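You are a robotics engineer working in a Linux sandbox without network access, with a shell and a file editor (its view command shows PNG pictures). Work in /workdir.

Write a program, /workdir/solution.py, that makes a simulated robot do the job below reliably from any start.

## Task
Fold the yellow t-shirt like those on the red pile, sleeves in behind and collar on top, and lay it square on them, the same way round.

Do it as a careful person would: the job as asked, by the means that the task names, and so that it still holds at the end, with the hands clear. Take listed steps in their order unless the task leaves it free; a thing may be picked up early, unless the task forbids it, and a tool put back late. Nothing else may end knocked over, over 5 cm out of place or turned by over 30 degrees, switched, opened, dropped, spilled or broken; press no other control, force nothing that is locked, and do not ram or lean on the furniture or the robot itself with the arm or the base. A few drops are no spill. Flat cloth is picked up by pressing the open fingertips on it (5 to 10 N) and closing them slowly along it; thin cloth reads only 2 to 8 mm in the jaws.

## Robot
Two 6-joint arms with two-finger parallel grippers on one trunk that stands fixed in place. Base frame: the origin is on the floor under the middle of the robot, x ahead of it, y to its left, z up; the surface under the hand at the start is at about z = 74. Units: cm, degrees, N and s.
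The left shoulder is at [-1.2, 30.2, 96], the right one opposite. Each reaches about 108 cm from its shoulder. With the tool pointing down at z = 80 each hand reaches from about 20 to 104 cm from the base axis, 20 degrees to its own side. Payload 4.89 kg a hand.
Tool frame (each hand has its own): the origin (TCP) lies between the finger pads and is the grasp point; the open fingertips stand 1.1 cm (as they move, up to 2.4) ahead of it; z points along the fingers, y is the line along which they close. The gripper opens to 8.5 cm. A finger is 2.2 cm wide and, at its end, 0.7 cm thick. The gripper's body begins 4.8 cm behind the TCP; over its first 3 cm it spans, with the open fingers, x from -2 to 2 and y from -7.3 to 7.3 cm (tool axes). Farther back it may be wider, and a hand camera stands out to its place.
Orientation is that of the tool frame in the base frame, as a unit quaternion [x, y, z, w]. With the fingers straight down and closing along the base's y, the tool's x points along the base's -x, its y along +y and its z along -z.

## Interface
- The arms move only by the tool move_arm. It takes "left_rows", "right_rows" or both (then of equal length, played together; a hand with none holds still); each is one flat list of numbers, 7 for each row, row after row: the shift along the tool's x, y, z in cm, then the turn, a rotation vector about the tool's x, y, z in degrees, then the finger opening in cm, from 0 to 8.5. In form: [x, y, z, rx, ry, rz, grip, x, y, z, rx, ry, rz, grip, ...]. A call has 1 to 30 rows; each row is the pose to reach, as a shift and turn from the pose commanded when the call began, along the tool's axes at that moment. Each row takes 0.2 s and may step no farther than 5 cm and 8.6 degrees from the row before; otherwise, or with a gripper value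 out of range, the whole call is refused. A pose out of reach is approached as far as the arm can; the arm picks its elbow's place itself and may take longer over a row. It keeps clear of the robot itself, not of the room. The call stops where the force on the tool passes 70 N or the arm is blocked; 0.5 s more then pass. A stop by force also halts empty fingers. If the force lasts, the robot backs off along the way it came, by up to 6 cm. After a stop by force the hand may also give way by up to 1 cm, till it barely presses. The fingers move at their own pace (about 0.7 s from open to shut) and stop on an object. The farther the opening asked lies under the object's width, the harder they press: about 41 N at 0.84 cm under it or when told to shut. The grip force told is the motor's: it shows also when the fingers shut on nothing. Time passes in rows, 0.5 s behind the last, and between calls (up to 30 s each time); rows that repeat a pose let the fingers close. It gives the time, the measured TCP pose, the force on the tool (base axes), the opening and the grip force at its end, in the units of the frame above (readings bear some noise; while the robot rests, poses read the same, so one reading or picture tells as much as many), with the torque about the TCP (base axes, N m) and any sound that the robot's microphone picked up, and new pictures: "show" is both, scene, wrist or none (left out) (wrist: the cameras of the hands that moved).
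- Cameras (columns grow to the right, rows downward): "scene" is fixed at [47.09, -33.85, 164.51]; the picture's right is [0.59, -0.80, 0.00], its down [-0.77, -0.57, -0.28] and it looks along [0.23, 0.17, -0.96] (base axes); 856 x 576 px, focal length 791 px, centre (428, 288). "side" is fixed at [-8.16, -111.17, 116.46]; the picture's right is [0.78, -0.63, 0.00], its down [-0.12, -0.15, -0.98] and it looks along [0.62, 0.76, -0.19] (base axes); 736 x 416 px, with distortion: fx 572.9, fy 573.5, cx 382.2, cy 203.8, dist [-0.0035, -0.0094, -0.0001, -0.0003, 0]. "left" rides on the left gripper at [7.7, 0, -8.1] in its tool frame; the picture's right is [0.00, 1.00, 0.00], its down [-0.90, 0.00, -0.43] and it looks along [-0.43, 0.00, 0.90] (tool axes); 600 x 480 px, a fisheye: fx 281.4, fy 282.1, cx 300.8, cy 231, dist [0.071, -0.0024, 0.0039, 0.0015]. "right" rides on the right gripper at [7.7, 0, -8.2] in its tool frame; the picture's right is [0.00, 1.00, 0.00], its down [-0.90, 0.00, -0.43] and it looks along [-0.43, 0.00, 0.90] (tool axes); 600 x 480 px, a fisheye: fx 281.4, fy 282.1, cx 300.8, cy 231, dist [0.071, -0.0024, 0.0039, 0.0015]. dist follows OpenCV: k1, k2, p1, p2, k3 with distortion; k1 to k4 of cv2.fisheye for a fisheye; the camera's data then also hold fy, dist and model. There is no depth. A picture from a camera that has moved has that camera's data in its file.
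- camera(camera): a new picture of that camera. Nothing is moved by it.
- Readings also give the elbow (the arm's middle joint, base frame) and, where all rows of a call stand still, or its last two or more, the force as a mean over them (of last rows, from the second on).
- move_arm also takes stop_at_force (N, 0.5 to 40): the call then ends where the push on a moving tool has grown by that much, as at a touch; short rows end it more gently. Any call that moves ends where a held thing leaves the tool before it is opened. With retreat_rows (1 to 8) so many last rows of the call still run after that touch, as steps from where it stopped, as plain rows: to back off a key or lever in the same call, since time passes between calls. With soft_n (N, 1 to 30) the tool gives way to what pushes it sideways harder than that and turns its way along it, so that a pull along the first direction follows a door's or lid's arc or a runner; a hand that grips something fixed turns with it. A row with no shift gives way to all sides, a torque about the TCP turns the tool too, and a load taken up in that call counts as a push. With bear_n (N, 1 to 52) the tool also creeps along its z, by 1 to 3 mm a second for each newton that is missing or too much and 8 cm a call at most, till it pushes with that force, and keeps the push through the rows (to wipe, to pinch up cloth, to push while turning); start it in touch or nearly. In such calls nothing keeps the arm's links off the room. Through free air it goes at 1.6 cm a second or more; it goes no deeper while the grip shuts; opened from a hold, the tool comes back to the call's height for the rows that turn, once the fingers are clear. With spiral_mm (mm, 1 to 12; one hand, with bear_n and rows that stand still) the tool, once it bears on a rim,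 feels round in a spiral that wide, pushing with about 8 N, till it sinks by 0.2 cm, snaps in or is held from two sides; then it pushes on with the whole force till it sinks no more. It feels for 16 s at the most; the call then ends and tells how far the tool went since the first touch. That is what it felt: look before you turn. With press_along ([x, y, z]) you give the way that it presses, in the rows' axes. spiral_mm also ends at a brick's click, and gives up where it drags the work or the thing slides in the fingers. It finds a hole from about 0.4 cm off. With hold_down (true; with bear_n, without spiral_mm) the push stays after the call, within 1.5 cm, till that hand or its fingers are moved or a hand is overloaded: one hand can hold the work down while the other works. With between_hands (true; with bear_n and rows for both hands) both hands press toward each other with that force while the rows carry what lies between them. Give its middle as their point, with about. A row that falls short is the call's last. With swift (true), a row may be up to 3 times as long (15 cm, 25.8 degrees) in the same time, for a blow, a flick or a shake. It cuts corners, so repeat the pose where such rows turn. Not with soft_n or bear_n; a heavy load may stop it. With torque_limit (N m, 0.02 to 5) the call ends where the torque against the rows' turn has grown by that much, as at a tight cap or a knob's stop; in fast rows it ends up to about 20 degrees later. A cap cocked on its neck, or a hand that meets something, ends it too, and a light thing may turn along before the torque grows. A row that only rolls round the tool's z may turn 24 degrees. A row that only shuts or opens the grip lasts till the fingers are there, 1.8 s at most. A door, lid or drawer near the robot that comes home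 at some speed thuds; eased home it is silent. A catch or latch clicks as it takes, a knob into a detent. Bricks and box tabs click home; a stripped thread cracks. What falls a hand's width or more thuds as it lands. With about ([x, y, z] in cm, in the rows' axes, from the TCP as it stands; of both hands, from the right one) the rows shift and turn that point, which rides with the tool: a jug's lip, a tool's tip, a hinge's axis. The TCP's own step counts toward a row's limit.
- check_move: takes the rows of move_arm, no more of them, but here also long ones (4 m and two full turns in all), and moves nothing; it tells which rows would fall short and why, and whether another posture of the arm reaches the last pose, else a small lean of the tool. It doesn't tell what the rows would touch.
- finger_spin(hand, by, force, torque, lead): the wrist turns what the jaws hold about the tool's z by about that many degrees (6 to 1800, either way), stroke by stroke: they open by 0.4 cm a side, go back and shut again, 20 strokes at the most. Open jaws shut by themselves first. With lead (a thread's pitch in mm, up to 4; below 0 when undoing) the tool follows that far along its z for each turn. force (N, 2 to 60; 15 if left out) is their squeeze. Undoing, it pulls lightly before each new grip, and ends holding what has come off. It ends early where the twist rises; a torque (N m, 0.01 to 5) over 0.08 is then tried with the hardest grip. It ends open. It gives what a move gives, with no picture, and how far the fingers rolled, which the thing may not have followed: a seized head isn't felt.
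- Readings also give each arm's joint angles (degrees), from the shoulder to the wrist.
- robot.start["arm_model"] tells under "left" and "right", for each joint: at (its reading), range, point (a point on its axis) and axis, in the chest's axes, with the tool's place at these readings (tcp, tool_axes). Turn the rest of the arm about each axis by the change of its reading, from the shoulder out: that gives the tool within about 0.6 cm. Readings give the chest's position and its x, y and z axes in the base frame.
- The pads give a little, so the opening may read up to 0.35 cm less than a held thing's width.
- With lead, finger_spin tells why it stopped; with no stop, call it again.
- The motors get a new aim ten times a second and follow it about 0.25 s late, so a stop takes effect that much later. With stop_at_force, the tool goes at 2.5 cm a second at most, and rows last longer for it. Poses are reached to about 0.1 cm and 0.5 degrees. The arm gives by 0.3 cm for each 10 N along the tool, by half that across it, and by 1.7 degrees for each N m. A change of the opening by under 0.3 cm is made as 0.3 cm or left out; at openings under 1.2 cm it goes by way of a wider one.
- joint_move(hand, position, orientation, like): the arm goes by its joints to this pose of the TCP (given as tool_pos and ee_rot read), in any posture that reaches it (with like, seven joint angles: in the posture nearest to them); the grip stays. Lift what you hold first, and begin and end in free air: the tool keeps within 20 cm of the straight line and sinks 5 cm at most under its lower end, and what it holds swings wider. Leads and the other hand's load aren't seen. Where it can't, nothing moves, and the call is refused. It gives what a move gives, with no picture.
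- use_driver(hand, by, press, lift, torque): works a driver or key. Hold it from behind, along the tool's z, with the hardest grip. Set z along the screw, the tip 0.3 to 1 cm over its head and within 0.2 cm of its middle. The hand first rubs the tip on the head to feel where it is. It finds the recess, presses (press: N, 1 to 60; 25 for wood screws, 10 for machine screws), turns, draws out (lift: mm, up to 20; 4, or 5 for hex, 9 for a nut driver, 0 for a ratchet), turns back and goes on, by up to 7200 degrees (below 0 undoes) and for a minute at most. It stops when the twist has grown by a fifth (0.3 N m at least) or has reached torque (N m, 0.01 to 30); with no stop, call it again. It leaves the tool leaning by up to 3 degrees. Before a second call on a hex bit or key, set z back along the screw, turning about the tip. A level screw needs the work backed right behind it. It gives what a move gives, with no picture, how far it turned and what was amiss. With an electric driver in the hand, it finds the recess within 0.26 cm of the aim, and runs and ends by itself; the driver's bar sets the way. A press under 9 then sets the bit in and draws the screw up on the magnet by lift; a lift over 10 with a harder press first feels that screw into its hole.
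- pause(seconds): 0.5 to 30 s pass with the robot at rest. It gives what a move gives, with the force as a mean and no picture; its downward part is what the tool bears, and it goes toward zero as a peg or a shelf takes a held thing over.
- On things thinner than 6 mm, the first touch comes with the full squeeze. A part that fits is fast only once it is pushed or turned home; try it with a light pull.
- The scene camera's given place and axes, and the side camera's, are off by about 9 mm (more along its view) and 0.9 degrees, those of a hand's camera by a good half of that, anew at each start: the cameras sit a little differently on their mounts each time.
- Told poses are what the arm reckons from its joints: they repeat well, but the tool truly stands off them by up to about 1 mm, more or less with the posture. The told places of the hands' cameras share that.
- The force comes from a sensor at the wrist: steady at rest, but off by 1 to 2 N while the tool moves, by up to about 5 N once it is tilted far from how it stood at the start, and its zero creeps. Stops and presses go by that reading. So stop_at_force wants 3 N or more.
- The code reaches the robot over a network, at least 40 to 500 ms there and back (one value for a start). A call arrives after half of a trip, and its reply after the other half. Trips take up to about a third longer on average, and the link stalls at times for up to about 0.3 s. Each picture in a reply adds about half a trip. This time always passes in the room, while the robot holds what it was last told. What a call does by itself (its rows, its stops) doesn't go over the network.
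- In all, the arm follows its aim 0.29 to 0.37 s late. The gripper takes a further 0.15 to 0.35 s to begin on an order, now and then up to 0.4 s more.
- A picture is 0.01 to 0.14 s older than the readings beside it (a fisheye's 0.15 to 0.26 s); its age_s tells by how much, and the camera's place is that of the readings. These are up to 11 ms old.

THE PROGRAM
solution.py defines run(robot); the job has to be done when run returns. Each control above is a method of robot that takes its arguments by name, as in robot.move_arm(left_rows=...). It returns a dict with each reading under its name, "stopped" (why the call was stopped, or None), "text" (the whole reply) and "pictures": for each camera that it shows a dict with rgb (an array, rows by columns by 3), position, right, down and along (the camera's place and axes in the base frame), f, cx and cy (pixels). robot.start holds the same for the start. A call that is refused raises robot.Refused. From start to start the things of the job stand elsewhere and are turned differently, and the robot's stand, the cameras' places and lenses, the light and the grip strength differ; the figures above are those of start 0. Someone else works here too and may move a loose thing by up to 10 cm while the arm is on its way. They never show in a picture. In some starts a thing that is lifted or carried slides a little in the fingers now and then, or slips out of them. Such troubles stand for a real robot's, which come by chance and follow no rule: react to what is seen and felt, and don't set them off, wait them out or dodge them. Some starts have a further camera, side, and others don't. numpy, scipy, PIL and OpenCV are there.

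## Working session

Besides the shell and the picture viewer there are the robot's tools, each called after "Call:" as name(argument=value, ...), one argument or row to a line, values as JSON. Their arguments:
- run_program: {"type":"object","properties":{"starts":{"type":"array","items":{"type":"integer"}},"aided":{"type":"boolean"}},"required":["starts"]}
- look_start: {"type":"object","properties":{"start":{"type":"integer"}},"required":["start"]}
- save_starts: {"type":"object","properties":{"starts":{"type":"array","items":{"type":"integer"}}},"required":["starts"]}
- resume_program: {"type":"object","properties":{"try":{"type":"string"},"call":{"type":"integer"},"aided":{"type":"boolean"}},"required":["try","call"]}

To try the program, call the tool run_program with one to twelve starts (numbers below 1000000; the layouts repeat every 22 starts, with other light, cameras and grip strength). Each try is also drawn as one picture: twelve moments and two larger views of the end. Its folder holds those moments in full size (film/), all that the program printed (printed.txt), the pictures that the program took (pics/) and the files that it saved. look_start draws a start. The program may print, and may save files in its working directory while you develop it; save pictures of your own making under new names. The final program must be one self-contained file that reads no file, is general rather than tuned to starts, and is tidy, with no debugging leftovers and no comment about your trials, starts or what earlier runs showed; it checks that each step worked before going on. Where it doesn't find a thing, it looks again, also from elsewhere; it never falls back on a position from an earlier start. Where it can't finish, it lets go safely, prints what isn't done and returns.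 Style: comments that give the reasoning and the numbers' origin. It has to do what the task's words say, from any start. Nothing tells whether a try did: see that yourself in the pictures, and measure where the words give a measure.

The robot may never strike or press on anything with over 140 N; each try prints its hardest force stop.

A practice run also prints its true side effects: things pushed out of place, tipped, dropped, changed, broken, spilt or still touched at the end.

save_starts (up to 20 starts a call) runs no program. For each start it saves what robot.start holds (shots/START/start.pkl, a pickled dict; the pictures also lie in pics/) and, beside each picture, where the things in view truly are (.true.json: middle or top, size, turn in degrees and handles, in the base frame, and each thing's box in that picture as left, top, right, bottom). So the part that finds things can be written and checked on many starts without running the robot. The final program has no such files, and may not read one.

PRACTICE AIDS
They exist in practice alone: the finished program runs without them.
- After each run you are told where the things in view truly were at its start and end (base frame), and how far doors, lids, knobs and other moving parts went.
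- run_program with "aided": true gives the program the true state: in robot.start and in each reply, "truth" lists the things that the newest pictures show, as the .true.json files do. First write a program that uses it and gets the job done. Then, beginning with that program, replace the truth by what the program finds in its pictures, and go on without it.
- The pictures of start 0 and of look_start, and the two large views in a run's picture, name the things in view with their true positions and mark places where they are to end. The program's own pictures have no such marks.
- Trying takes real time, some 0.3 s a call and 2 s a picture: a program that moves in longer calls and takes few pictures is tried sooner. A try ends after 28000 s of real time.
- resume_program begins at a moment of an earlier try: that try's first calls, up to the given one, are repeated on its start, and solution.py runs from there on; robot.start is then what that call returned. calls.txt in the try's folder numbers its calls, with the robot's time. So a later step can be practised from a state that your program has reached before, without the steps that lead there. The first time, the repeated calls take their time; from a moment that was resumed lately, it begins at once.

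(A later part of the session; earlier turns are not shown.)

```bash
cd /workdir && cat src/a_base.py
```

```text
import math

import cv2
import numpy as np
from scipy import ndimage
from scipy.spatial import cKDTree
from scipy.spatial.transform import Rotation

UP = np.array([0.0, 0.0, 1.0])
OPEN = 8.5          # the gripper's widest opening
TIP = 2.4           # shut fingertips stand this far ahead of the TCP
FINGER = 1.1        # half a finger's width
ROW_S = 0.2         # a row's duration


class Trouble(Exception):
    """A step did not work, but may be tried again."""


class Spoilt(Trouble):
    """The shirt isn't as the next step needs it, and has to be spread out anew."""


class Lost(Trouble):
    """There is no way to go on."""


def unit(x):
    x = np.asarray(x, float)
    return x / max(np.linalg.norm(x), 1e-9)


def norm(x):
    return float(np.linalg.norm(x))


def heading(degrees):
    a = math.radians(degrees)
    return np.array([math.cos(a), math.sin(a)])


def angle_of(d):
    return math.degrees(math.atan2(d[1], d[0]))


def left_of(d):
    return np.array([-d[1], d[0]])


def at(xy, z):
    return np.array([xy[0], xy[1], z], float)


def sides_of(axis):
    """The matrix that takes a point to (right of the axis, along it)."""
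    return np.column_stack([-left_of(axis), axis])


def leaning(tilt, toward):
    """The fingers' direction when they lean from straight down toward a heading."""
    t = math.radians(tilt)
    return at(unit(toward[:2]) * math.sin(t), -math.cos(t))


def through(*steps):
    """Steps, each a pose for every hand, regrouped as a path for every hand."""
    return {hand: [step[hand] for step in steps] for hand in steps[0]}


# ---------------------------------------------------------------- arms

class Arm:
    """One arm's geometry, in the working frame.

    A pose is 7 numbers: the TCP, the fingers' direction, and the roll of the
    last joint. Interpolating these never winds that joint past its stop.
    """

    ROLL_LIMIT = 168.0   # the joint stops at 175

    def __init__(self, name, model, chest, chest_axes):
        self.name = name
        point = np.array(model["point"]) @ chest_axes + chest
        axis = np.array(model["axis"]) @ chest_axes
        tcp = np.array(model["tcp"]) @ chest_axes + chest
        side = unit(axis[1])

        def in_plane(d):
            return norm(d - side * (d @ side))

        self.foot = self.base = point[0]
        self.upper = in_plane(point[3] - point[1])
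        self.fore = in_plane(point[4] - point[3])
        self.hand = abs((point[5] - tcp) @ unit(axis[6]))
        wrist = tcp + unit(point[6] - tcp) * self.hand
        self.link = in_plane(wrist - point[4])
        self.offset = float((wrist - point[0]) @ side)

    def chain(self, p, fingers):
        """The last link's direction, the forearm's end, and its distance from the shoulder."""
        wrist = p - fingers * self.hand
        d = wrist - self.base
        r = max(norm(d[:2]), abs(self.offset) + 1)
        ahead = heading(angle_of(d) - math.degrees(math.asin(self.offset / r)))
        side = at(left_of(ahead), 0)
        link = unit(np.cross(fingers, side))
        end = wrist - link * self.link - side * self.offset
        return link, end, norm(end - self.base)

    def spare(self, p, fingers):
        """How much farther the arm could stretch."""
        return self.upper + self.fore - self.chain(p, fingers)[2]

    def axes(self, pose):
        z = unit(pose[3:6])
        link = self.chain(pose[:3], z)[0]
        r = math.radians(pose[6])
        x = -(link * math.cos(r) + np.cross(link, z) * math.sin(r))
        return np.column_stack([x, np.cross(z, x), z])

    def roll(self, p, fingers, front):
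        """The roll that turns the hand's front (the side away from its camera) toward `front`."""
        link = self.chain(p, fingers)[0]
        return math.degrees(math.atan2(front @ np.cross(link, fingers), front @ link))

    def pose(self, p, fingers=-UP, front=None, near=None):
        """With `near`, the fingers may swap places: the roll nearest to it is taken."""
        p, fingers = np.asarray(p, float), unit(fingers)
        roll = 0.0 if front is None else self.roll(p, fingers, np.resize(np.r_[front, 0.0], 3))
        if near is not None:
            roll += 180 * round((near - roll) / 180)
            if abs(roll) > self.ROLL_LIMIT:
                roll -= math.copysign(180, roll)
        return np.r_[p, fingers, np.clip(roll, -self.ROLL_LIMIT, self.ROLL_LIMIT)]

    def within_reach(self, pose):
        """The pose, leaned about its fingertips as far as the arm needs to reach it."""
        tips, fingers = pose[:3] + TIP * unit(pose[3:6]), unit(pose[3:6])
        away = at(unit((tips - self.base)[:2]), 0)
        for _ in range(40):
            if self.spare(tips - TIP * fingers, fingers) > 1.0:
                break
            fingers = unit(fingers + 0.015 * away)
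        return np.r_[tips - TIP * fingers, fingers, pose[6]]


class Rig:
    """The robot, seen from a working frame that is later laid on the table's corner."""

    def __init__(self, robot):
        self.robot = robot
        self.now = robot.start
        chest, axes = np.array(self.now["chest position"]), np.array(self.now["chest axes"])
        self.arms = {h: Arm(h, robot.start["arm_model"][h], chest, axes) for h in ("left", "right")}
        self.left, self.right = self.arms["left"], self.arms["right"]
        self.grip = {h: OPEN if self.width(h) > 1.5 else 0.0 for h in self.arms}
        self.camera_shift = {h: np.zeros(3) for h in self.arms}   # in the tool's axes
        self.set_frame(np.zeros(3), np.eye(3))

    def set_frame(self, origin, axes):
        self.origin, self.frame = origin, axes
        for arm in self.arms.values():
            arm.base = (arm.foot - origin) @ axes

    def width(self, hand):
        return self.now[hand + "_grip_width"]

    def force(self, hand):
        return np.array(self.now[hand + "_ft_force"]) @ self.frame

    def tcp(self, hand):
        return (np.array(self.now[hand + "_tool_pos"]) - self.origin) @ self.frame

    def axes(self, hand):
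        return self.frame.T @ Rotation.from_quat(self.now[hand + "_ee_rot"]).as_matrix()

    def pose(self, hand):
        p, axes = self.tcp(hand), self.axes(hand)
        return np.r_[p, axes[:, 2], self.arms[hand].roll(p, axes[:, 2], -axes[:, 0])]

    def picture(self, hand):
        reply = self.now
        if hand not in (reply.get("pictures") or {}):
            reply = self.robot.camera(camera=hand)
        picture = Picture(reply["pictures"][hand], self.origin, self.frame)
        picture.place += self.axes(hand) @ self.camera_shift[hand]
        return picture

    def plan(self):
        return Plan(self)


class Plan:
    """A sequence of moves, sent in as few calls as possible."""

    def __init__(self, rig):
        self.rig = rig
        self.state = {h: np.r_[rig.pose(h), rig.grip[h]] for h in rig.arms}
        self.legs = []
        self.used = set()

    def pose(self, hand):
        return self.state[hand][:7].copy()

    def go(self, left=None, right=None, speed=22.0, ease=1, grip=None):
        """Pass through the poses, both hands in step.

        `ease` averages the path over so many rows. That rounds its corners, and
        over 6 rows (a hanging shirt's period of 1.3 s) it leaves no swing.
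        """
        ways = {h: np.atleast_2d(w) for h, w in (("left", left), ("right", right)) if w is not None}
        self.used |= set(ways)
        rows = {h: [s[:7]] for h, s in self.state.items()}
        for i in range(max(len(w) for w in ways.values())):
            goals = {h: ways[h][min(i, len(ways[h]) - 1)] if h in ways else rows[h][-1] for h in rows}
            count = max(self._count(h, rows[h][-1], goals[h], speed) for h in ways)
            for h in rows:
                rows[h] += list(np.linspace(rows[h][-1], goals[h], count + 1)[1:])
        leg = {}
        for h in rows:
            path = np.array([rows[h][0]] * (ease - 1) + rows[h][1:] + [rows[h][-1]] * (ease - 1))
            path = [path[i:i + ease].mean(0) for i in range(len(path) - ease + 1)]
            if h in ways:
                path = [self.rig.arms[h].within_reach(pose) for pose in path]
            opening = grip if grip is not None and h in ways else self.state[h][7]
            leg[h] = np.c_[path, np.full(len(path), opening)]
        return self._add(leg)

    def _count(self, hand, a, b, speed):
        """Rows needed to keep under the speed and under a row's limit of 5 cm and 8.6 degrees."""
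        arm = self.rig.arms[hand]
        turns = Rotation.from_matrix([arm.axes(x) for x in np.linspace(a, b, 9)])
        turn = 8 * np.degrees((turns[:-1].inv() * turns[1:]).magnitude()).max()
        return max(1, math.ceil(norm(b[:3] - a[:3]) / min(speed * ROW_S, 4.7)), math.ceil(turn / 7.8))

    def grip(self, **openings):
        """A row that only works the fingers lasts until they are there."""
        self.used |= set(openings)
        return self._add({h: np.r_[s[:7], openings.get(h, s[7])][None] for h, s in self.state.items()})

    def wait(self, rows):
        return self._add({h: np.tile(s, (rows, 1)) for h, s in self.state.items()})

    def _add(self, leg):
        self.legs.append(leg)
        self.state = {h: leg[h][-1] for h in leg}
        return self

    def run(self, look=False, **options):
        """Returns why the robot stopped early, or None."""
        calls = []
        for leg in self.legs:
            for i in range(0, len(leg["left"]), 30):
                part = {h: leg[h][i:i + 30] for h in leg}
                if calls and len(calls[-1]["left"]) + len(part["left"]) <= 30:
                    calls[-1] = {h: np.vstack([calls[-1][h], part[h]]) for h in part}
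                else:
                    calls.append(part)
        rig = self.rig
        for call in calls:
            arguments = dict(options, **{h + "_rows": self._rows(h, call[h]) for h in self.used})
            if look and call is calls[-1]:
                arguments["show"] = "wrist"
            rig.now = rig.robot.move_arm(**arguments)
            for h in self.used:
                rig.grip[h] = float(call[h][0 if rig.now["stopped"] else -1, 7])
            if rig.now["stopped"]:
                return rig.now["stopped"]
        return None

    def _rows(self, hand, path):
        """Rows from the measured pose; a step over the limit is cut short and made up by the next."""
        p, axes = self.rig.tcp(hand), self.rig.axes(hand)
        shift, turn, rows = np.zeros(3), Rotation.identity(), []
        for pose in path:
            step = (pose[:3] - p) @ axes - shift
            shift = shift + step * min(1.0, 4.95 / max(norm(step), 1e-9))
            goal = Rotation.from_matrix(axes.T @ self.rig.arms[hand].axes(pose))
            step = (turn.inv() * goal).as_rotvec(degrees=True)
            turn = turn * Rotation.from_rotvec(step * min(1.0, 8.3 / max(norm(step), 1e-9)), degrees=True)
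            rows += [*shift, *turn.as_rotvec(degrees=True), pose[7]]
        return [round(float(x), 3) for x in rows]


# ---------------------------------------------------------------- pictures

class Picture:
    """A hand camera's picture, with the camera's place in the working frame."""

    def __init__(self, data, origin, frame):
        self.rgb = np.ascontiguousarray(data["rgb"], np.uint8)
        self.place = (np.array(data["position"]) - origin) @ frame
        self.axes = frame.T @ np.column_stack([data["right"], data["down"], data["along"]])
        self.focal = np.array([data["f"], data.get("fy", data["f"])])
        self.centre = np.array([data["cx"], data["cy"]])
        self.theta = np.linspace(0, 1.5, 301)
        self.radius = self.theta * np.polyval([*np.array(data["dist"])[::-1], 1], self.theta ** 2)

    def pixels(self, points):
        d = (points - self.place) @ self.axes
        r = np.hypot(d[..., 0], d[..., 1]) + 1e-9
        scale = np.interp(np.arctan2(r, d[..., 2]), self.theta, self.radius) / r
        return d[..., :2] * scale[..., None] * self.focal + self.centre

    def rays(self, pixels):
        d = (np.asarray(pixels, float) - self.centre) / self.focal
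        r = np.hypot(d[..., 0], d[..., 1]) + 1e-9
        theta = np.interp(r, self.radius, self.theta)
        return np.concatenate([d * (np.sin(theta) / r)[..., None], np.cos(theta)[..., None]], -1) @ self.axes.T

    def clear(self):
        """Pixels inside the lens's circle that the open fingers don't cover."""
        rows, cols = np.indices(self.rgb.shape[:2])
        x, y = (cols - self.centre[0]) / self.focal[0], (rows - self.centre[1]) / self.focal[1]
        # The open fingertips show 0.2 to 0.3 rad under the centre and 0.37 rad to each side.
        return (np.hypot(x, y) < 1.15) & ((y < 0.16) | ((abs(x) < 0.3) & (y < 0.55)))


def disc(radius):
    size = 2 * int(round(radius)) + 1
    return cv2.getStructuringElement(cv2.MORPH_ELLIPSE, (size, size))


def opened(mask, radius):
    return cv2.morphologyEx(mask.astype(np.uint8), cv2.MORPH_OPEN, disc(radius)) > 0


def closed(mask, radius):
    return cv2.morphologyEx(mask.astype(np.uint8), cv2.MORPH_CLOSE, disc(radius)) > 0


def largest(mask):
    labels, count = ndimage.label(mask)
    if count == 0:
        return mask
    return labels == 1 + np.argmax(np.bincount(labels.ravel())[1:])


class TopView:
    """A picture redrawn as seen from straight above, true to scale at one height.

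    Colours are told by log(red/green) and log(blue/green), less the table's,
    which takes out shade and the camera's cast. The shirt then reads
    (0.3, -0.8), the pile (0.8, 0), wood (0.3, -0.2) and the wall (0.1, 0.05).
    """

    STEP = 0.25   # between an outline's points

    def __init__(self, picture, low, high, z=0.0, scale=5.0):
        self.low, self.scale = np.array(low, float), scale
        cols, rows = np.ceil((np.array(high) - self.low) * scale).astype(int)
        self.grid = self.points(np.stack(np.meshgrid(np.arange(cols), np.arange(rows)), -1))
        source = picture.pixels(np.dstack([self.grid, np.full((rows, cols), z)])).astype(np.float32)
        self.rgb = cv2.remap(picture.rgb, source, None, cv2.INTER_CUBIC)
        self.seen = cv2.remap(picture.clear().astype(np.uint8), source, None, cv2.INTER_NEAREST) > 0
        r, g, b = cv2.split(np.log(cv2.GaussianBlur(self.rgb.astype(np.float32), (0, 0), 0.8) + 2))
        self.redness, self.blueness = r - g, b - g
        coloured = opened(self.seen & ((self.redness > 0.5) | (self.blueness < -0.65)), scale / 2)
        table = self.seen & (self.redness < 0.1) & (self.blueness > -0.35)
        table &= ndimage.distance_transform_edt(~coloured) < 10 * scale
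        if table.any():
            self.redness -= np.median(self.redness[table])
            self.blueness -= np.median(self.blueness[table])

    def points(self, cells):
        return self.low + np.asarray(cells, float) / self.scale

    def cells(self, points):
        return (np.asarray(points, float) - self.low) * self.scale

    def sample(self, image, points):
        cells = self.cells(points)
        return ndimage.map_coordinates(np.asarray(image, np.float32), [cells[..., 1], cells[..., 0]], order=1)

    def area(self, mask):
        return mask.sum() / self.scale ** 2

    def outline(self, mask):
        """A patch's outline as evenly spaced, lightly smoothed points, anticlockwise."""
        if self.area(mask) < 8:
            raise Trouble("the cloth isn't in the picture")
        contour = max(cv2.findContours(mask.astype(np.uint8), cv2.RETR_EXTERNAL, cv2.CHAIN_APPROX_NONE)[0], key=len)
        ring = self.points(contour[::1 if cv2.contourArea(contour, True) > 0 else -1, 0])
        return spaced(ndimage.gaussian_filter1d(ring, 1.0, axis=0, mode="wrap"), self.STEP)

    def yellow(self):
        return self.seen & (self.blueness < -0.42) & (self.redness < 0.62)

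    def red(self):
        return self.seen & (self.redness > 0.45) & (self.blueness > -0.3)

    def bare(self):
        """The table's own colour; the hands are as grey, but far darker."""
        grey = self.seen & (abs(self.redness) < 0.12) & (abs(self.blueness) < 0.2)
        return grey & (self.rgb[..., 1] > 0.55 * np.median(self.rgb[grey, 1])) if grey.any() else grey

    def shirt(self):
        """The shirt, with its print."""
        return ndimage.binary_fill_holes(largest(opened(self.yellow(), 1)))

    def pile(self):
        """The largest patch of plain red; a checked pattern doesn't outlast the opening."""
        return largest(opened(self.red(), 1.5 * self.scale))
```

```bash
cd /workdir && cat src/b_shapes.py
```

```text
# ---------------------------------------------------------------- shapes

def find_table(picture, height):
    """The table's corner next to the shirt, and the direction along its near edge (base frame).

    The top is greener than the floor and the wall; both edges are found as
    the straight lines over which that steps up most.
    """
    view = TopView(picture, picture.place[:2] - 90, picture.place[:2] + 90, height, 2.0)
    shirt, pile = view.shirt(), view.pile()
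    if view.area(shirt) < 60 or view.area(pile) < 100:
        return None
    middle = view.grid[shirt].mean(0)
    plain = view.seen & ~ndimage.binary_dilation(shirt | pile, iterations=3)
    green = np.clip(-0.75 * view.redness - 0.25 * view.blueness, -0.12, 0.02)
    offsets = np.arange(-55, 0, 0.5)

    def edge(inward, span):
        points = middle + offsets[:, None, None] * inward + span[None, :, None] * left_of(inward)
        values, valid = view.sample(green, points), view.sample(plain, points) > 0.99
        steps = np.where(valid[6:] & valid[:-6], values[6:] - values[:-6], 0).mean(1)
        steps = ndimage.gaussian_filter1d(steps, 2)
        return steps.max(), offsets[3 + steps.argmax()]

    ahead = angle_of(middle)
    _, angle = max((edge(heading(a), np.arange(-70, 15))[0], a) for a in ahead + np.arange(-60, 30, 1.0))
    inward = heading(angle)
    along = -left_of(inward)
    near_step, near = edge(inward, np.arange(-40, 15))
    end_step, end = edge(along, np.arange(near + 3, near + 45))
    if min(near_step, end_step) < 0.012:
        return None
    return middle + near * inward + end * along, along


def near_edge(view, x):
    """The table's near edge beside x, where the working frame only has it to about 1 cm."""
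    green = np.clip(-0.75 * view.redness - 0.25 * view.blueness, -0.12, 0.02)
    plain = view.seen & ~ndimage.binary_dilation(view.shirt(), iterations=int(view.scale))
    ys = np.arange(-3, 3, 0.1)
    points = np.dstack(np.meshgrid(x + np.arange(-20, 20.0), ys))
    values, valid = view.sample(green, points), view.sample(plain, points) > 0.99
    steps = np.where(valid[10:] & valid[:-10], values[10:] - values[:-10], 0).mean(1)
    return ys[5 + ndimage.gaussian_filter1d(steps, 3).argmax()]


def spaced(polygon, step):
    """Evenly spaced points round a closed polygon."""
    ring = np.vstack([polygon, polygon[:1]])
    run = np.r_[0, np.cumsum(np.linalg.norm(np.diff(ring, axis=0), axis=1))]
    return np.column_stack([np.interp(np.arange(0, run[-1], step), run, ring[:, k]) for k in (0, 1)])


class Tip:
    """A corner of an outline: its place, the way it points, and how far it turns (degrees)."""

    def __init__(self, place, out, turn):
        self.place, self.out, self.turn = place, out, turn


def find_tips(ring, least=35):
    """Corners, judged over 3 cm of the outline to each side."""
    count = int(3.0 / TopView.STEP)
    before, after = ring - np.roll(ring, count, 0), np.roll(ring, -count, 0) - ring
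    turn = np.degrees(np.arctan2(before[:, 0] * after[:, 1] - before[:, 1] * after[:, 0], (before * after).sum(1)))
    peaks = (turn == ndimage.maximum_filter1d(turn, 2 * count + 1, mode="wrap")) & (turn > least)
    return [Tip(ring[i], unit(unit(before[i]) - unit(after[i])), turn[i]) for i in np.flatnonzero(peaks)]


def triangulate(first, second, point):
    """Where a tip truly is that the first picture shows over a point of the table: where both agree."""
    patch = np.dstack([*np.meshgrid(*[np.linspace(-0.7, 0.7, 15)] * 2), np.zeros((15, 15))])
    logs = [np.log(cv2.GaussianBlur(p.rgb.astype(np.float32), (0, 0), 1.0) + 2) for p in (first, second)]
    bluenesses = [image[..., 2] - image[..., 1] for image in logs]

    def mismatch(place):
        a, b = (cv2.remap(image, p.pixels(place + patch).astype(np.float32), None, cv2.INTER_LINEAR)
                for image, p in zip(bluenesses, (first, second)))
        return (a - b).var()

    ray = (first.place - at(point, 0)) / first.place[2]
    return min((at(point, 0) + z * ray for z in np.arange(-1.0, 9.0, 0.1)), key=mismatch)


class Layout:
    """The shirt's pattern fitted to its outline, lying open with the collar away from the robot.

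    Its own coordinates are x to the right of the middle line and y up from the
    hem. Only the named sides (-1 left, 1 right) are fitted; the other is folded in.
    """

    # Half of the outline, from the middle of the hem round to the neck, measured on the flat shirt.
    HALF = np.array([(0, 0), (16, 0), (17.3, 28.5), (19.8, 28.5), (25.6, 35.7), (14.8, 43.5), (6.4, 46), (5.3, 47.2), (0, 45.8)])
    HEM, ARMPIT, CUFF, COLLAR = HALF[[1, 2, 4, 7]]
    INSIDE = np.array([-1.2, 1.7])   # from the hem corner to where both fingers have cloth under them

    def __init__(self, view, sides=(-1, 1)):
        mask = view.shirt()
        ring = view.outline(mask)
        pattern = spaced(np.vstack([self.HALF, self.HALF[-2:0:-1] * (-1, 1)]), 0.5)
        pattern = pattern[np.any([side * pattern[:, 0] > -self.COLLAR[0] for side in sides], axis=0)]
        body = abs(pattern[:, 0]) <= self.ARMPIT[0]
        # Sleeves lie as they fall, while the collar has to end in the middle.
        trust = np.where(body, np.where(pattern[:, 1] > self.HALF[-1, 1] - 0.5, 5.0, 1.0), 0.1)
        tree = cKDTree(ring)
        self.axis, self.origin = heading(90), ring.mean(0) - pattern.mean(0)
        for reach in np.geomspace(8, 1, 60):
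            gaps, nearest = tree.query(self.place(pattern))
            weights = trust / (1 + (gaps / reach) ** 2)   # a rumpled stretch shouldn't pull the fit
            a, b = (np.average(p, 0, weights) for p in (pattern, ring[nearest]))
            m = (pattern - a).T @ ((ring[nearest] - b) * weights[:, None])
            self.axis = left_of(unit([m[0, 0] + m[1, 1], m[0, 1] - m[1, 0]]))
            self.origin = b - sides_of(self.axis) @ a
        self.ring = (ring - self.origin) @ sides_of(self.axis)
        self.area = view.area(mask)
        top = pattern[:, 1] > self.HALF[5, 1]
        self.top_misfit = np.percentile(gaps[top], 92)
        self.misfits = {side: np.percentile(gaps[body & ~top & (side * pattern[:, 0] > 0)], 92) for side in sides}
        self.sleeves = {side: self.edge(side, self.CUFF[1], 8) for side in sides}
        # The print, which is on the front, covers about 40 cm2.
        self.face_up = view.area(mask & ~view.yellow()) > 10

    def fits(self, side, allowance):
        """Whether a side's body follows the pattern so closely, with its sleeve out."""
        return self.misfits[side] < allowance and self.sleeves[side] > 20

    def place(self, points):
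        return self.origin + np.asarray(points) @ sides_of(self.axis).T

    def edge(self, side, y, span=1.5):
        """How far the outline reaches to one side, about the height y."""
        return (side * self.ring[abs(self.ring[:, 1] - y) < span, 0]).max(initial=0.0)

    def holds(self, side):
        """Where to pinch a side: just inside its hem corner and its cuff's outer corner."""
        low, high = (self.ring[(self.ring[:, 1] > self.ARMPIT[1] / 2) == upper] for upper in (False, True))
        hem = low[np.argmax(low @ (side, -1))] + self.INSIDE * (side, 1)
        cuff = high[np.argmax(high @ (side, 0.15))] + (-1.4 * side, -0.2)
        return {"left": hem, "right": cuff}


class Box:
    """A rectangle fitted to an outline's four sides; `axis` points along its length, to the collar."""

    def __init__(self, ring, axis):
        for _ in range(3):
            local = ring @ sides_of(axis)
            low, high = np.percentile(local, [3, 97], axis=0)
            local -= (low + high) / 2
            # Corners are rounded, so each side is judged by its middle 70 %.
            inner = abs(local) < 0.35 * (high - low)
            flanks = [np.polyfit(*local[(side * local[:, 0] > 0) & inner[:, 1]].T[::-1], 1) for side in (-1, 1)]
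            # The fold's edge is nearly straight; the collar's end is taken at the collar's points.
            ends = np.median(local[(local[:, 1] < 0) & inner[:, 0], 1]), np.percentile(local[inner[:, 0], 1], 95)
            self.centre = sides_of(axis) @ ((low + high) / 2 + ((flanks[0][1] + flanks[1][1]) / 2, sum(ends) / 2))
            self.width, self.length = flanks[1][1] - flanks[0][1], ends[1] - ends[0]
            axis = unit(sides_of(axis) @ ((flanks[0][0] + flanks[1][0]) / 2, 1))
        self.axis, self.ring = axis, ring

    def point(self, across, along):
        """A place in the box, given in halves of its width and length."""
        return self.centre + sides_of(self.axis) @ (across * self.width / 2, along * self.length / 2)

    def corners(self):
        return np.array([self.point(*c) for c in ((-1, -1), (1, -1), (1, 1), (-1, 1))])

    def beyond(self, points):
        """How far points lie outside the box (below 0: inside)."""
        return (abs((points - self.centre) @ sides_of(self.axis)) - (self.width / 2, self.length / 2)).max(-1)

    def follow(self, view):
        """Shift and turn the box to where it holds most red and least bare table; hidden parts don't count."""
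        evidence = view.red().astype(np.float32) - view.bare()
        cells = np.arange(-17 * view.scale, 17 * view.scale + 1) / view.scale
        around, axis = self.centre + np.dstack(np.meshgrid(cells, cells)), self.axis
        fits = []
        for turn in sorted(range(-30, 31, 3), key=abs):
            self.axis = heading(angle_of(axis) + turn)
            score = cv2.filter2D(evidence, -1, (self.beyond(around) < 0).astype(np.float32), borderType=cv2.BORDER_CONSTANT)
            if turn == 0:
                # A move must win by a strip 1.2 cm wide, which is more than this oblique view errs by.
                fits.append((view.sample(score, self.centre[None])[0] + 1.2 * self.length * view.scale ** 2, self.centre, axis))
            fits.append((score.max(), view.grid.reshape(-1, 2)[score.argmax()], self.axis))
        log("follow", np.array([f[0] for f in fits[:4]]) / view.scale ** 2, fits[1][1] - self.centre)  # DEV
        _, self.centre, self.axis = max(fits, key=lambda fit: fit[0])


def collar_end(view, mask):
    """The direction from a folded shirt's middle to its collar, whose seams show as fine dark lines."""
    centre, _, turn = cv2.minAreaRect(view.outline(mask).astype(np.float32))
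    light = np.log(cv2.GaussianBlur(view.rgb[..., 0].astype(np.float32), (0, 0), 0.12 * view.scale) + 2)
    seams = cv2.morphologyEx(light, cv2.MORPH_BLACKHAT, disc(0.7 * view.scale))
    inner = ndimage.distance_transform_edt(mask) > 1.6 * view.scale

    def score(way):
        patch = inner & (np.linalg.norm(view.grid - centre - 9 * way, axis=2) < 6)
        return np.mean(seams[patch] ** 2) if patch.any() else 0.0

    return max((heading(turn + a) for a in (0, 90, 180, 270)), key=score)
```

```bash
cd /workdir && cat src/d_hands.py
```

```text
# ---------------------------------------------------------------- hands at the table

class Hands:
    """Looking at the table and pinching cloth on it, in the table's frame.

    x runs along the near edge from the corner by the wall, y into the table,
    z up from its top. A hand is placed by its shut fingertips.
    """

    TABLE = 74.0      # the robot's data give the table's height roughly; it is then felt
    PRESS = 0.38      # the arm gives 0.3 cm per 10 N: about 5 N with open fingers, 12 N shut
    PINCH = 4.0       # this opening gathers a pleat 2 cm high, which fills the pads
    CLEAR = 4.5       # from a pinch to the pile: the open finger's outside, at the pile's height
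    HOLDING = 0.12    # empty jaws read under 0.05 cm, two layers of the shirt 0.2 or more
    # Corners of the gripper's body and of its camera, in the tool's frame.
    HULL = np.array([(x, s * y, z) for s in (-1, 1) for x, y, z in
                     ((2, 7.3, -5), (-2, 7.3, -5), (-4.5, 4.5, -12), (10.5, 2.5, -8))])

    def __init__(self, robot):
        self.rig = Rig(robot)
        self.arms = self.rig.arms
        self.pile, self.pile_top = None, 4.0   # a guess, until the top has been felt

    def room(self, hand, pose, other=None):
        """What is left of the arm's reach, and of its way to the wall, its own base and the other wrist."""
        arm, p, fingers = self.arms[hand], pose[:3], pose[3:6]
        wrist = p - fingers * arm.hand
        room = min(arm.spare(p, fingers) - 1.5, p[0] + (self.HULL @ arm.axes(pose)[0]).min(),
                   norm((wrist - arm.base)[:2]) - 29.0)   # the arm refuses to fold up closer than 28 cm
        if hand == "left":
            # The forearm, about 5.5 cm thick to each side, runs one wrist offset nearer the wall than the hand.
            room = min(room, wrist[0] - abs(arm.offset) - 5.5)
        if other is not None:
            room = min(room, norm(wrist - other[:3] + other[3:6] * arm.hand) - 17.0)
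        return room

    def first_with_room(self, hand, poses, other=None):
        options = []
        for pose in poses:
            options.append((self.room(hand, pose, other), pose))
            if options[-1][0] >= 0:
                break
        return max(options, key=lambda option: option[0])[1]

    def pose(self, hand, xy, z, front=heading(90), level=False, other=None):
        """The fingertips' lowest point at (xy, z), the jaws closing across `front`.

        Where the arm needs it the hand leans away from the shoulder or toward the
        wall; with `level` only in the plane of `front`, so both fingertips touch alike.
        """
        arm, front = self.arms[hand], unit(front)
        away = np.asarray(xy) - arm.base[:2]
        turns = (0, 30, 60, 90) if hand == "left" else (0, 30, 180)
        ways = [front * np.sign(front @ away)] if level else [heading(angle_of(away) + a) for a in turns]

        def leaned(tilt, toward):
            fingers = leaning(tilt, toward)
            return arm.pose(at(xy, z + FINGER * math.sin(math.radians(tilt))) - TIP * fingers, fingers, front)

        return self.first_with_room(hand, (leaned(t, way) for t in range(0, 70, 3) for way in ways), other)

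    def poses(self, level=False, **spots):
        """Poses for spots (xy, z, front); the right wrist makes way for the left."""
        poses = {}
        for hand in sorted(spots):
            poses[hand] = self.pose(hand, *spots[hand], level=level, other=poses.get("left"))
        return poses

    def front_for(self, hand, xy, wish, either=True):
        """The front nearest to the wish with which the hand can pinch at xy.

        Leaning by over 36 degrees would bring the hand's camera down on the table.
        """
        def cost(front):
            pose = self.pose(hand, xy, 0, front, level=True)
            tilt = math.degrees(math.acos(min(1.0, -pose[5])))
            short = max(0.0, -self.room(hand, pose))
            off = math.degrees(math.acos(min(1.0, abs(front @ unit(wish)))))
            return off + 0.6 * tilt + 10 * max(0.0, tilt - 36) + 100 * short + 0.05 * abs(pose[6])

        angles = np.r_[np.arange(-60, 61, 10), np.arange(120, 241, 10) if either else []]
        return min((heading(angle_of(wish) + a) for a in angles), key=cost)

    def tips(self, hand):
        return self.rig.tcp(hand) + TIP * self.rig.axes(hand)[:, 2]

    def front(self, hand):
        return -self.rig.axes(hand)[:2, 0]

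    def holds(self, hand):
        return self.rig.grip[hand] == 0 and self.rig.width(hand) > self.HOLDING

    def go(self, **move):
        return self.rig.plan().go(**move)

    def run(self, plan, look=False, **options):
        """Carry out a plan; raises Trouble unless the hands arrive with what they held."""
        held = [h for h in self.arms if self.holds(h)]
        stopped = plan.run(look, **options)
        note(self.rig, stopped, plan)  # DEV
        for hand in held:
            if self.rig.grip[hand] == 0 and not self.holds(hand):
                raise Trouble(f"the shirt slipped from the {hand} hand")
        if stopped and "stop_at_force" not in options:
            raise Trouble(stopped)
        if not stopped and max(norm(plan.state[h][:3] - self.rig.tcp(h)) for h in plan.used) > 2.5:
            raise Trouble("an arm fell short of its aim")
        return stopped

    def parked(self):
        """The left hand off the table, and farther from the wall than its forearm reaches."""
        return self.pose("left", (36, -26), 26)

    def view(self, hand, centre=(48, 28), span=(52, 36), z=0.3, scale=5.0):
        view = TopView(self.rig.picture(hand), np.subtract(centre, span), np.add(centre, span), z, scale)
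        show(view)  # DEV
        return view

    def look_at(self, xy, z, front=heading(90), **others):
        """Take a picture with the right hand's open fingers over xy."""
        self.run(self.go(right=self.pose("right", xy, z, front), grip=OPEN, ease=2, **others).wait(1), look=True)

    def look(self):
        """The whole working area; from 50 cm up the camera sees 60 cm between the picture's top and the fingers."""
        for xy in ((35, 26), (65, 22)):
            self.look_at(xy, 50, left=self.parked())
            view = self.view("right")
            if view.area(view.shirt()) > 60:
                return view
        raise Lost("the yellow shirt is nowhere on the table")

    def feel(self, xy, z):
        """The height of the surface at xy, found with a light touch within 3 cm of z."""
        self.run(self.go(right=[self.pose("right", xy, z + 12), self.pose("right", xy, z + 3)], grip=0.0, ease=2).wait(1))
        touched = self.run(self.go(right=self.pose("right", xy, z - 3), speed=2), stop_at_force=3.5)
        height = self.tips("right")[2]
        self.run(self.go(right=self.pose("right", xy, z + 10)))
        if not touched:
            raise Lost("the fingers met nothing where the pictures show a surface")
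        return height

    def find_table(self):
        """Lay the working frame on the table's corner, looking from 65 cm above it."""
        rig = self.rig
        for bearing, distance in ((-3, 54), (-30, 54), (-15, 40), (-55, 50)):
            xy = rig.right.base[:2] + distance * heading(bearing)
            self.run(self.go(right=rig.right.pose(at(xy, self.TABLE + 56), front=heading(bearing - 42))).wait(1), look=True)
            found = find_table(rig.picture("right"), self.TABLE)
            if found:
                corner, along = found
                rig.set_frame(at(corner, self.TABLE), np.column_stack([at(along, 0), at(left_of(along), 0), UP]))
                return
        raise Lost("no table with a yellow shirt and a red pile was found")

    def survey(self):
        """Find the table and the pile, feel their heights, and correct the right camera's given place."""
        rig = self.rig
        self.find_table()
        first, view = rig.picture("right"), self.view("right", (60, 28), (64, 36))
        free = ndimage.distance_transform_edt(view.bare()) * (abs(view.grid - (40, 28)) < 18).all(2)
        pile = view.grid[view.pile()].mean(0)
        self.run(self.go(left=self.parked(), right=self.pose("right", (40, 28), 30)))
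        rig.set_frame(rig.origin + UP * self.feel(view.grid.reshape(-1, 2)[free.argmax()], 0), rig.frame)

        # From one spot, facing two opposite ways, the camera's mounting error shifts the pile opposite ways.
        places = []
        for front in (heading(180), heading(0)):
            self.look_at(pile + 7.7 * front, 34, front)
            view = self.view("right", pile, 30, self.pile_top - 1)
            places.append(view.grid[view.pile()].mean(0))
        error = (places[0] - places[1]) / 2
        if norm(error) < 2:
            rig.camera_shift["right"] = at(error, 0) @ rig.axes("right")
        log("table", rig.origin, "camera", error, places)  # DEV
        pile = np.mean(places, 0)
        self.pile_top = self.feel(pile, self.pile_top)

        # An error along the camera's view would scale the pile, and shows as a shift between two views.
        first, second = (self.pile_from(pile, aside).centre for aside in (-7, 7))
        error = (second[0] - first[0]) / 14 * (rig.picture("right").place[2] - self.pile_top + 1)
        if abs(error) < 2:
            rig.camera_shift["right"] += error * UP @ rig.axes("right")
        log("height", error, first, second)  # DEV
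        self.measure_pile(pile)

    def pile_from(self, xy, aside=0.0):
        """Look straight down on the pile, whose rounded edges lie 1 cm under its top."""
        self.look_at(xy + (aside, 6), self.pile_top + 24)
        view = self.view("right", xy, 28, self.pile_top - 1, 8.0)
        mask = view.pile()
        return Box(view.outline(mask), collar_end(view, mask))

    def measure_pile(self, xy):
        """Measure the pile, again from nearer if it has been moved."""
        for _ in range(3):
            self.pile = self.pile_from(xy)
            log("pile", self.pile_top, self.pile.centre, angle_of(self.pile.axis), self.pile.width, self.pile.length)  # DEV
            if norm(self.pile.centre - xy) < 4:
                return
            xy = self.pile.centre
        raise Trouble("the pile couldn't be measured")

    def close_tip(self, hand, tip):
        """A tip that was seen from afar, found again in the hand's newest picture."""
        view = self.view(hand, tip.place, 16, 1.0, 8.0)
        inside = ndimage.binary_erosion(view.seen, iterations=4)
        tips = [t for t in find_tips(view.outline(view.shirt()))
                if t.out @ tip.out > 0.4 and view.sample(inside, t.place[None])[0] > 0.9]
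        if not tips:
            raise Trouble("a corner of the shirt is no longer where it was")
        return max(tips, key=lambda t: 0.5 * (t.place - tip.place) @ tip.out - norm(t.place - tip.place))

    def pinch(self, opening=PINCH, **spots):
        """Press the open fingertips on the cloth and shut them along it; spots are (xy, front)."""
        def poses(z):
            return self.poses(True, **{h: (xy, z, front) for h, (xy, front) in spots.items()})

        self.run(self.rig.plan().go(**through(poses(10), poses(3)), grip=opening, ease=2)
                 .go(**poses(-self.PRESS), speed=7).wait(1).grip(**dict.fromkeys(spots, 0.0)))
        missed = [h for h in spots if not self.holds(h)]
        if missed:
            self.run(self.rig.plan().grip(**dict.fromkeys(spots, opening)).go(**poses(10)))
            raise Trouble(f"the {missed[0]} hand caught no cloth")

    def release(self, *hands, sweep=np.zeros(2), **rises):
        """Open just enough to free the pleat, and rise clear of it; a low sweep first rolls it out flat."""
        def moved(share, up):
            return self.poses(**{h: (self.tips(h)[:2] + share * sweep, self.tips(h)[2] + (up or share * rises.get(h, 4.0)),
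                                     self.front(h)) for h in hands})

        self.run(self.rig.plan().grip(**dict.fromkeys(hands, 2.5)).go(**through(moved(1, 0), moved(1.2, 8)), speed=15))

    def let_go(self):
        """Free both hands. What one still holds is drawn out over the table, so that its corners show."""
        holding = [h for h in self.arms if self.holds(h)]
        others = [h for h in self.arms if h not in holding[-1:]]
        self.release(*others)
        if holding:
            hand = holding[-1]
            away = {"left": self.parked()} if hand == "right" else {"right": self.pose("right", (75, 25), 40)}
            here = self.tips(hand)
            path = [self.pose(hand, here[:2], max(here[2], 25), self.front(hand)), self.pose(hand, (42, 21), 54),
                    self.pose(hand, (34, 17), 28), self.pose(hand, (18, 10), 3)]
            self.run(self.go(**{hand: path}, **away, ease=4))
            self.release(hand)
```

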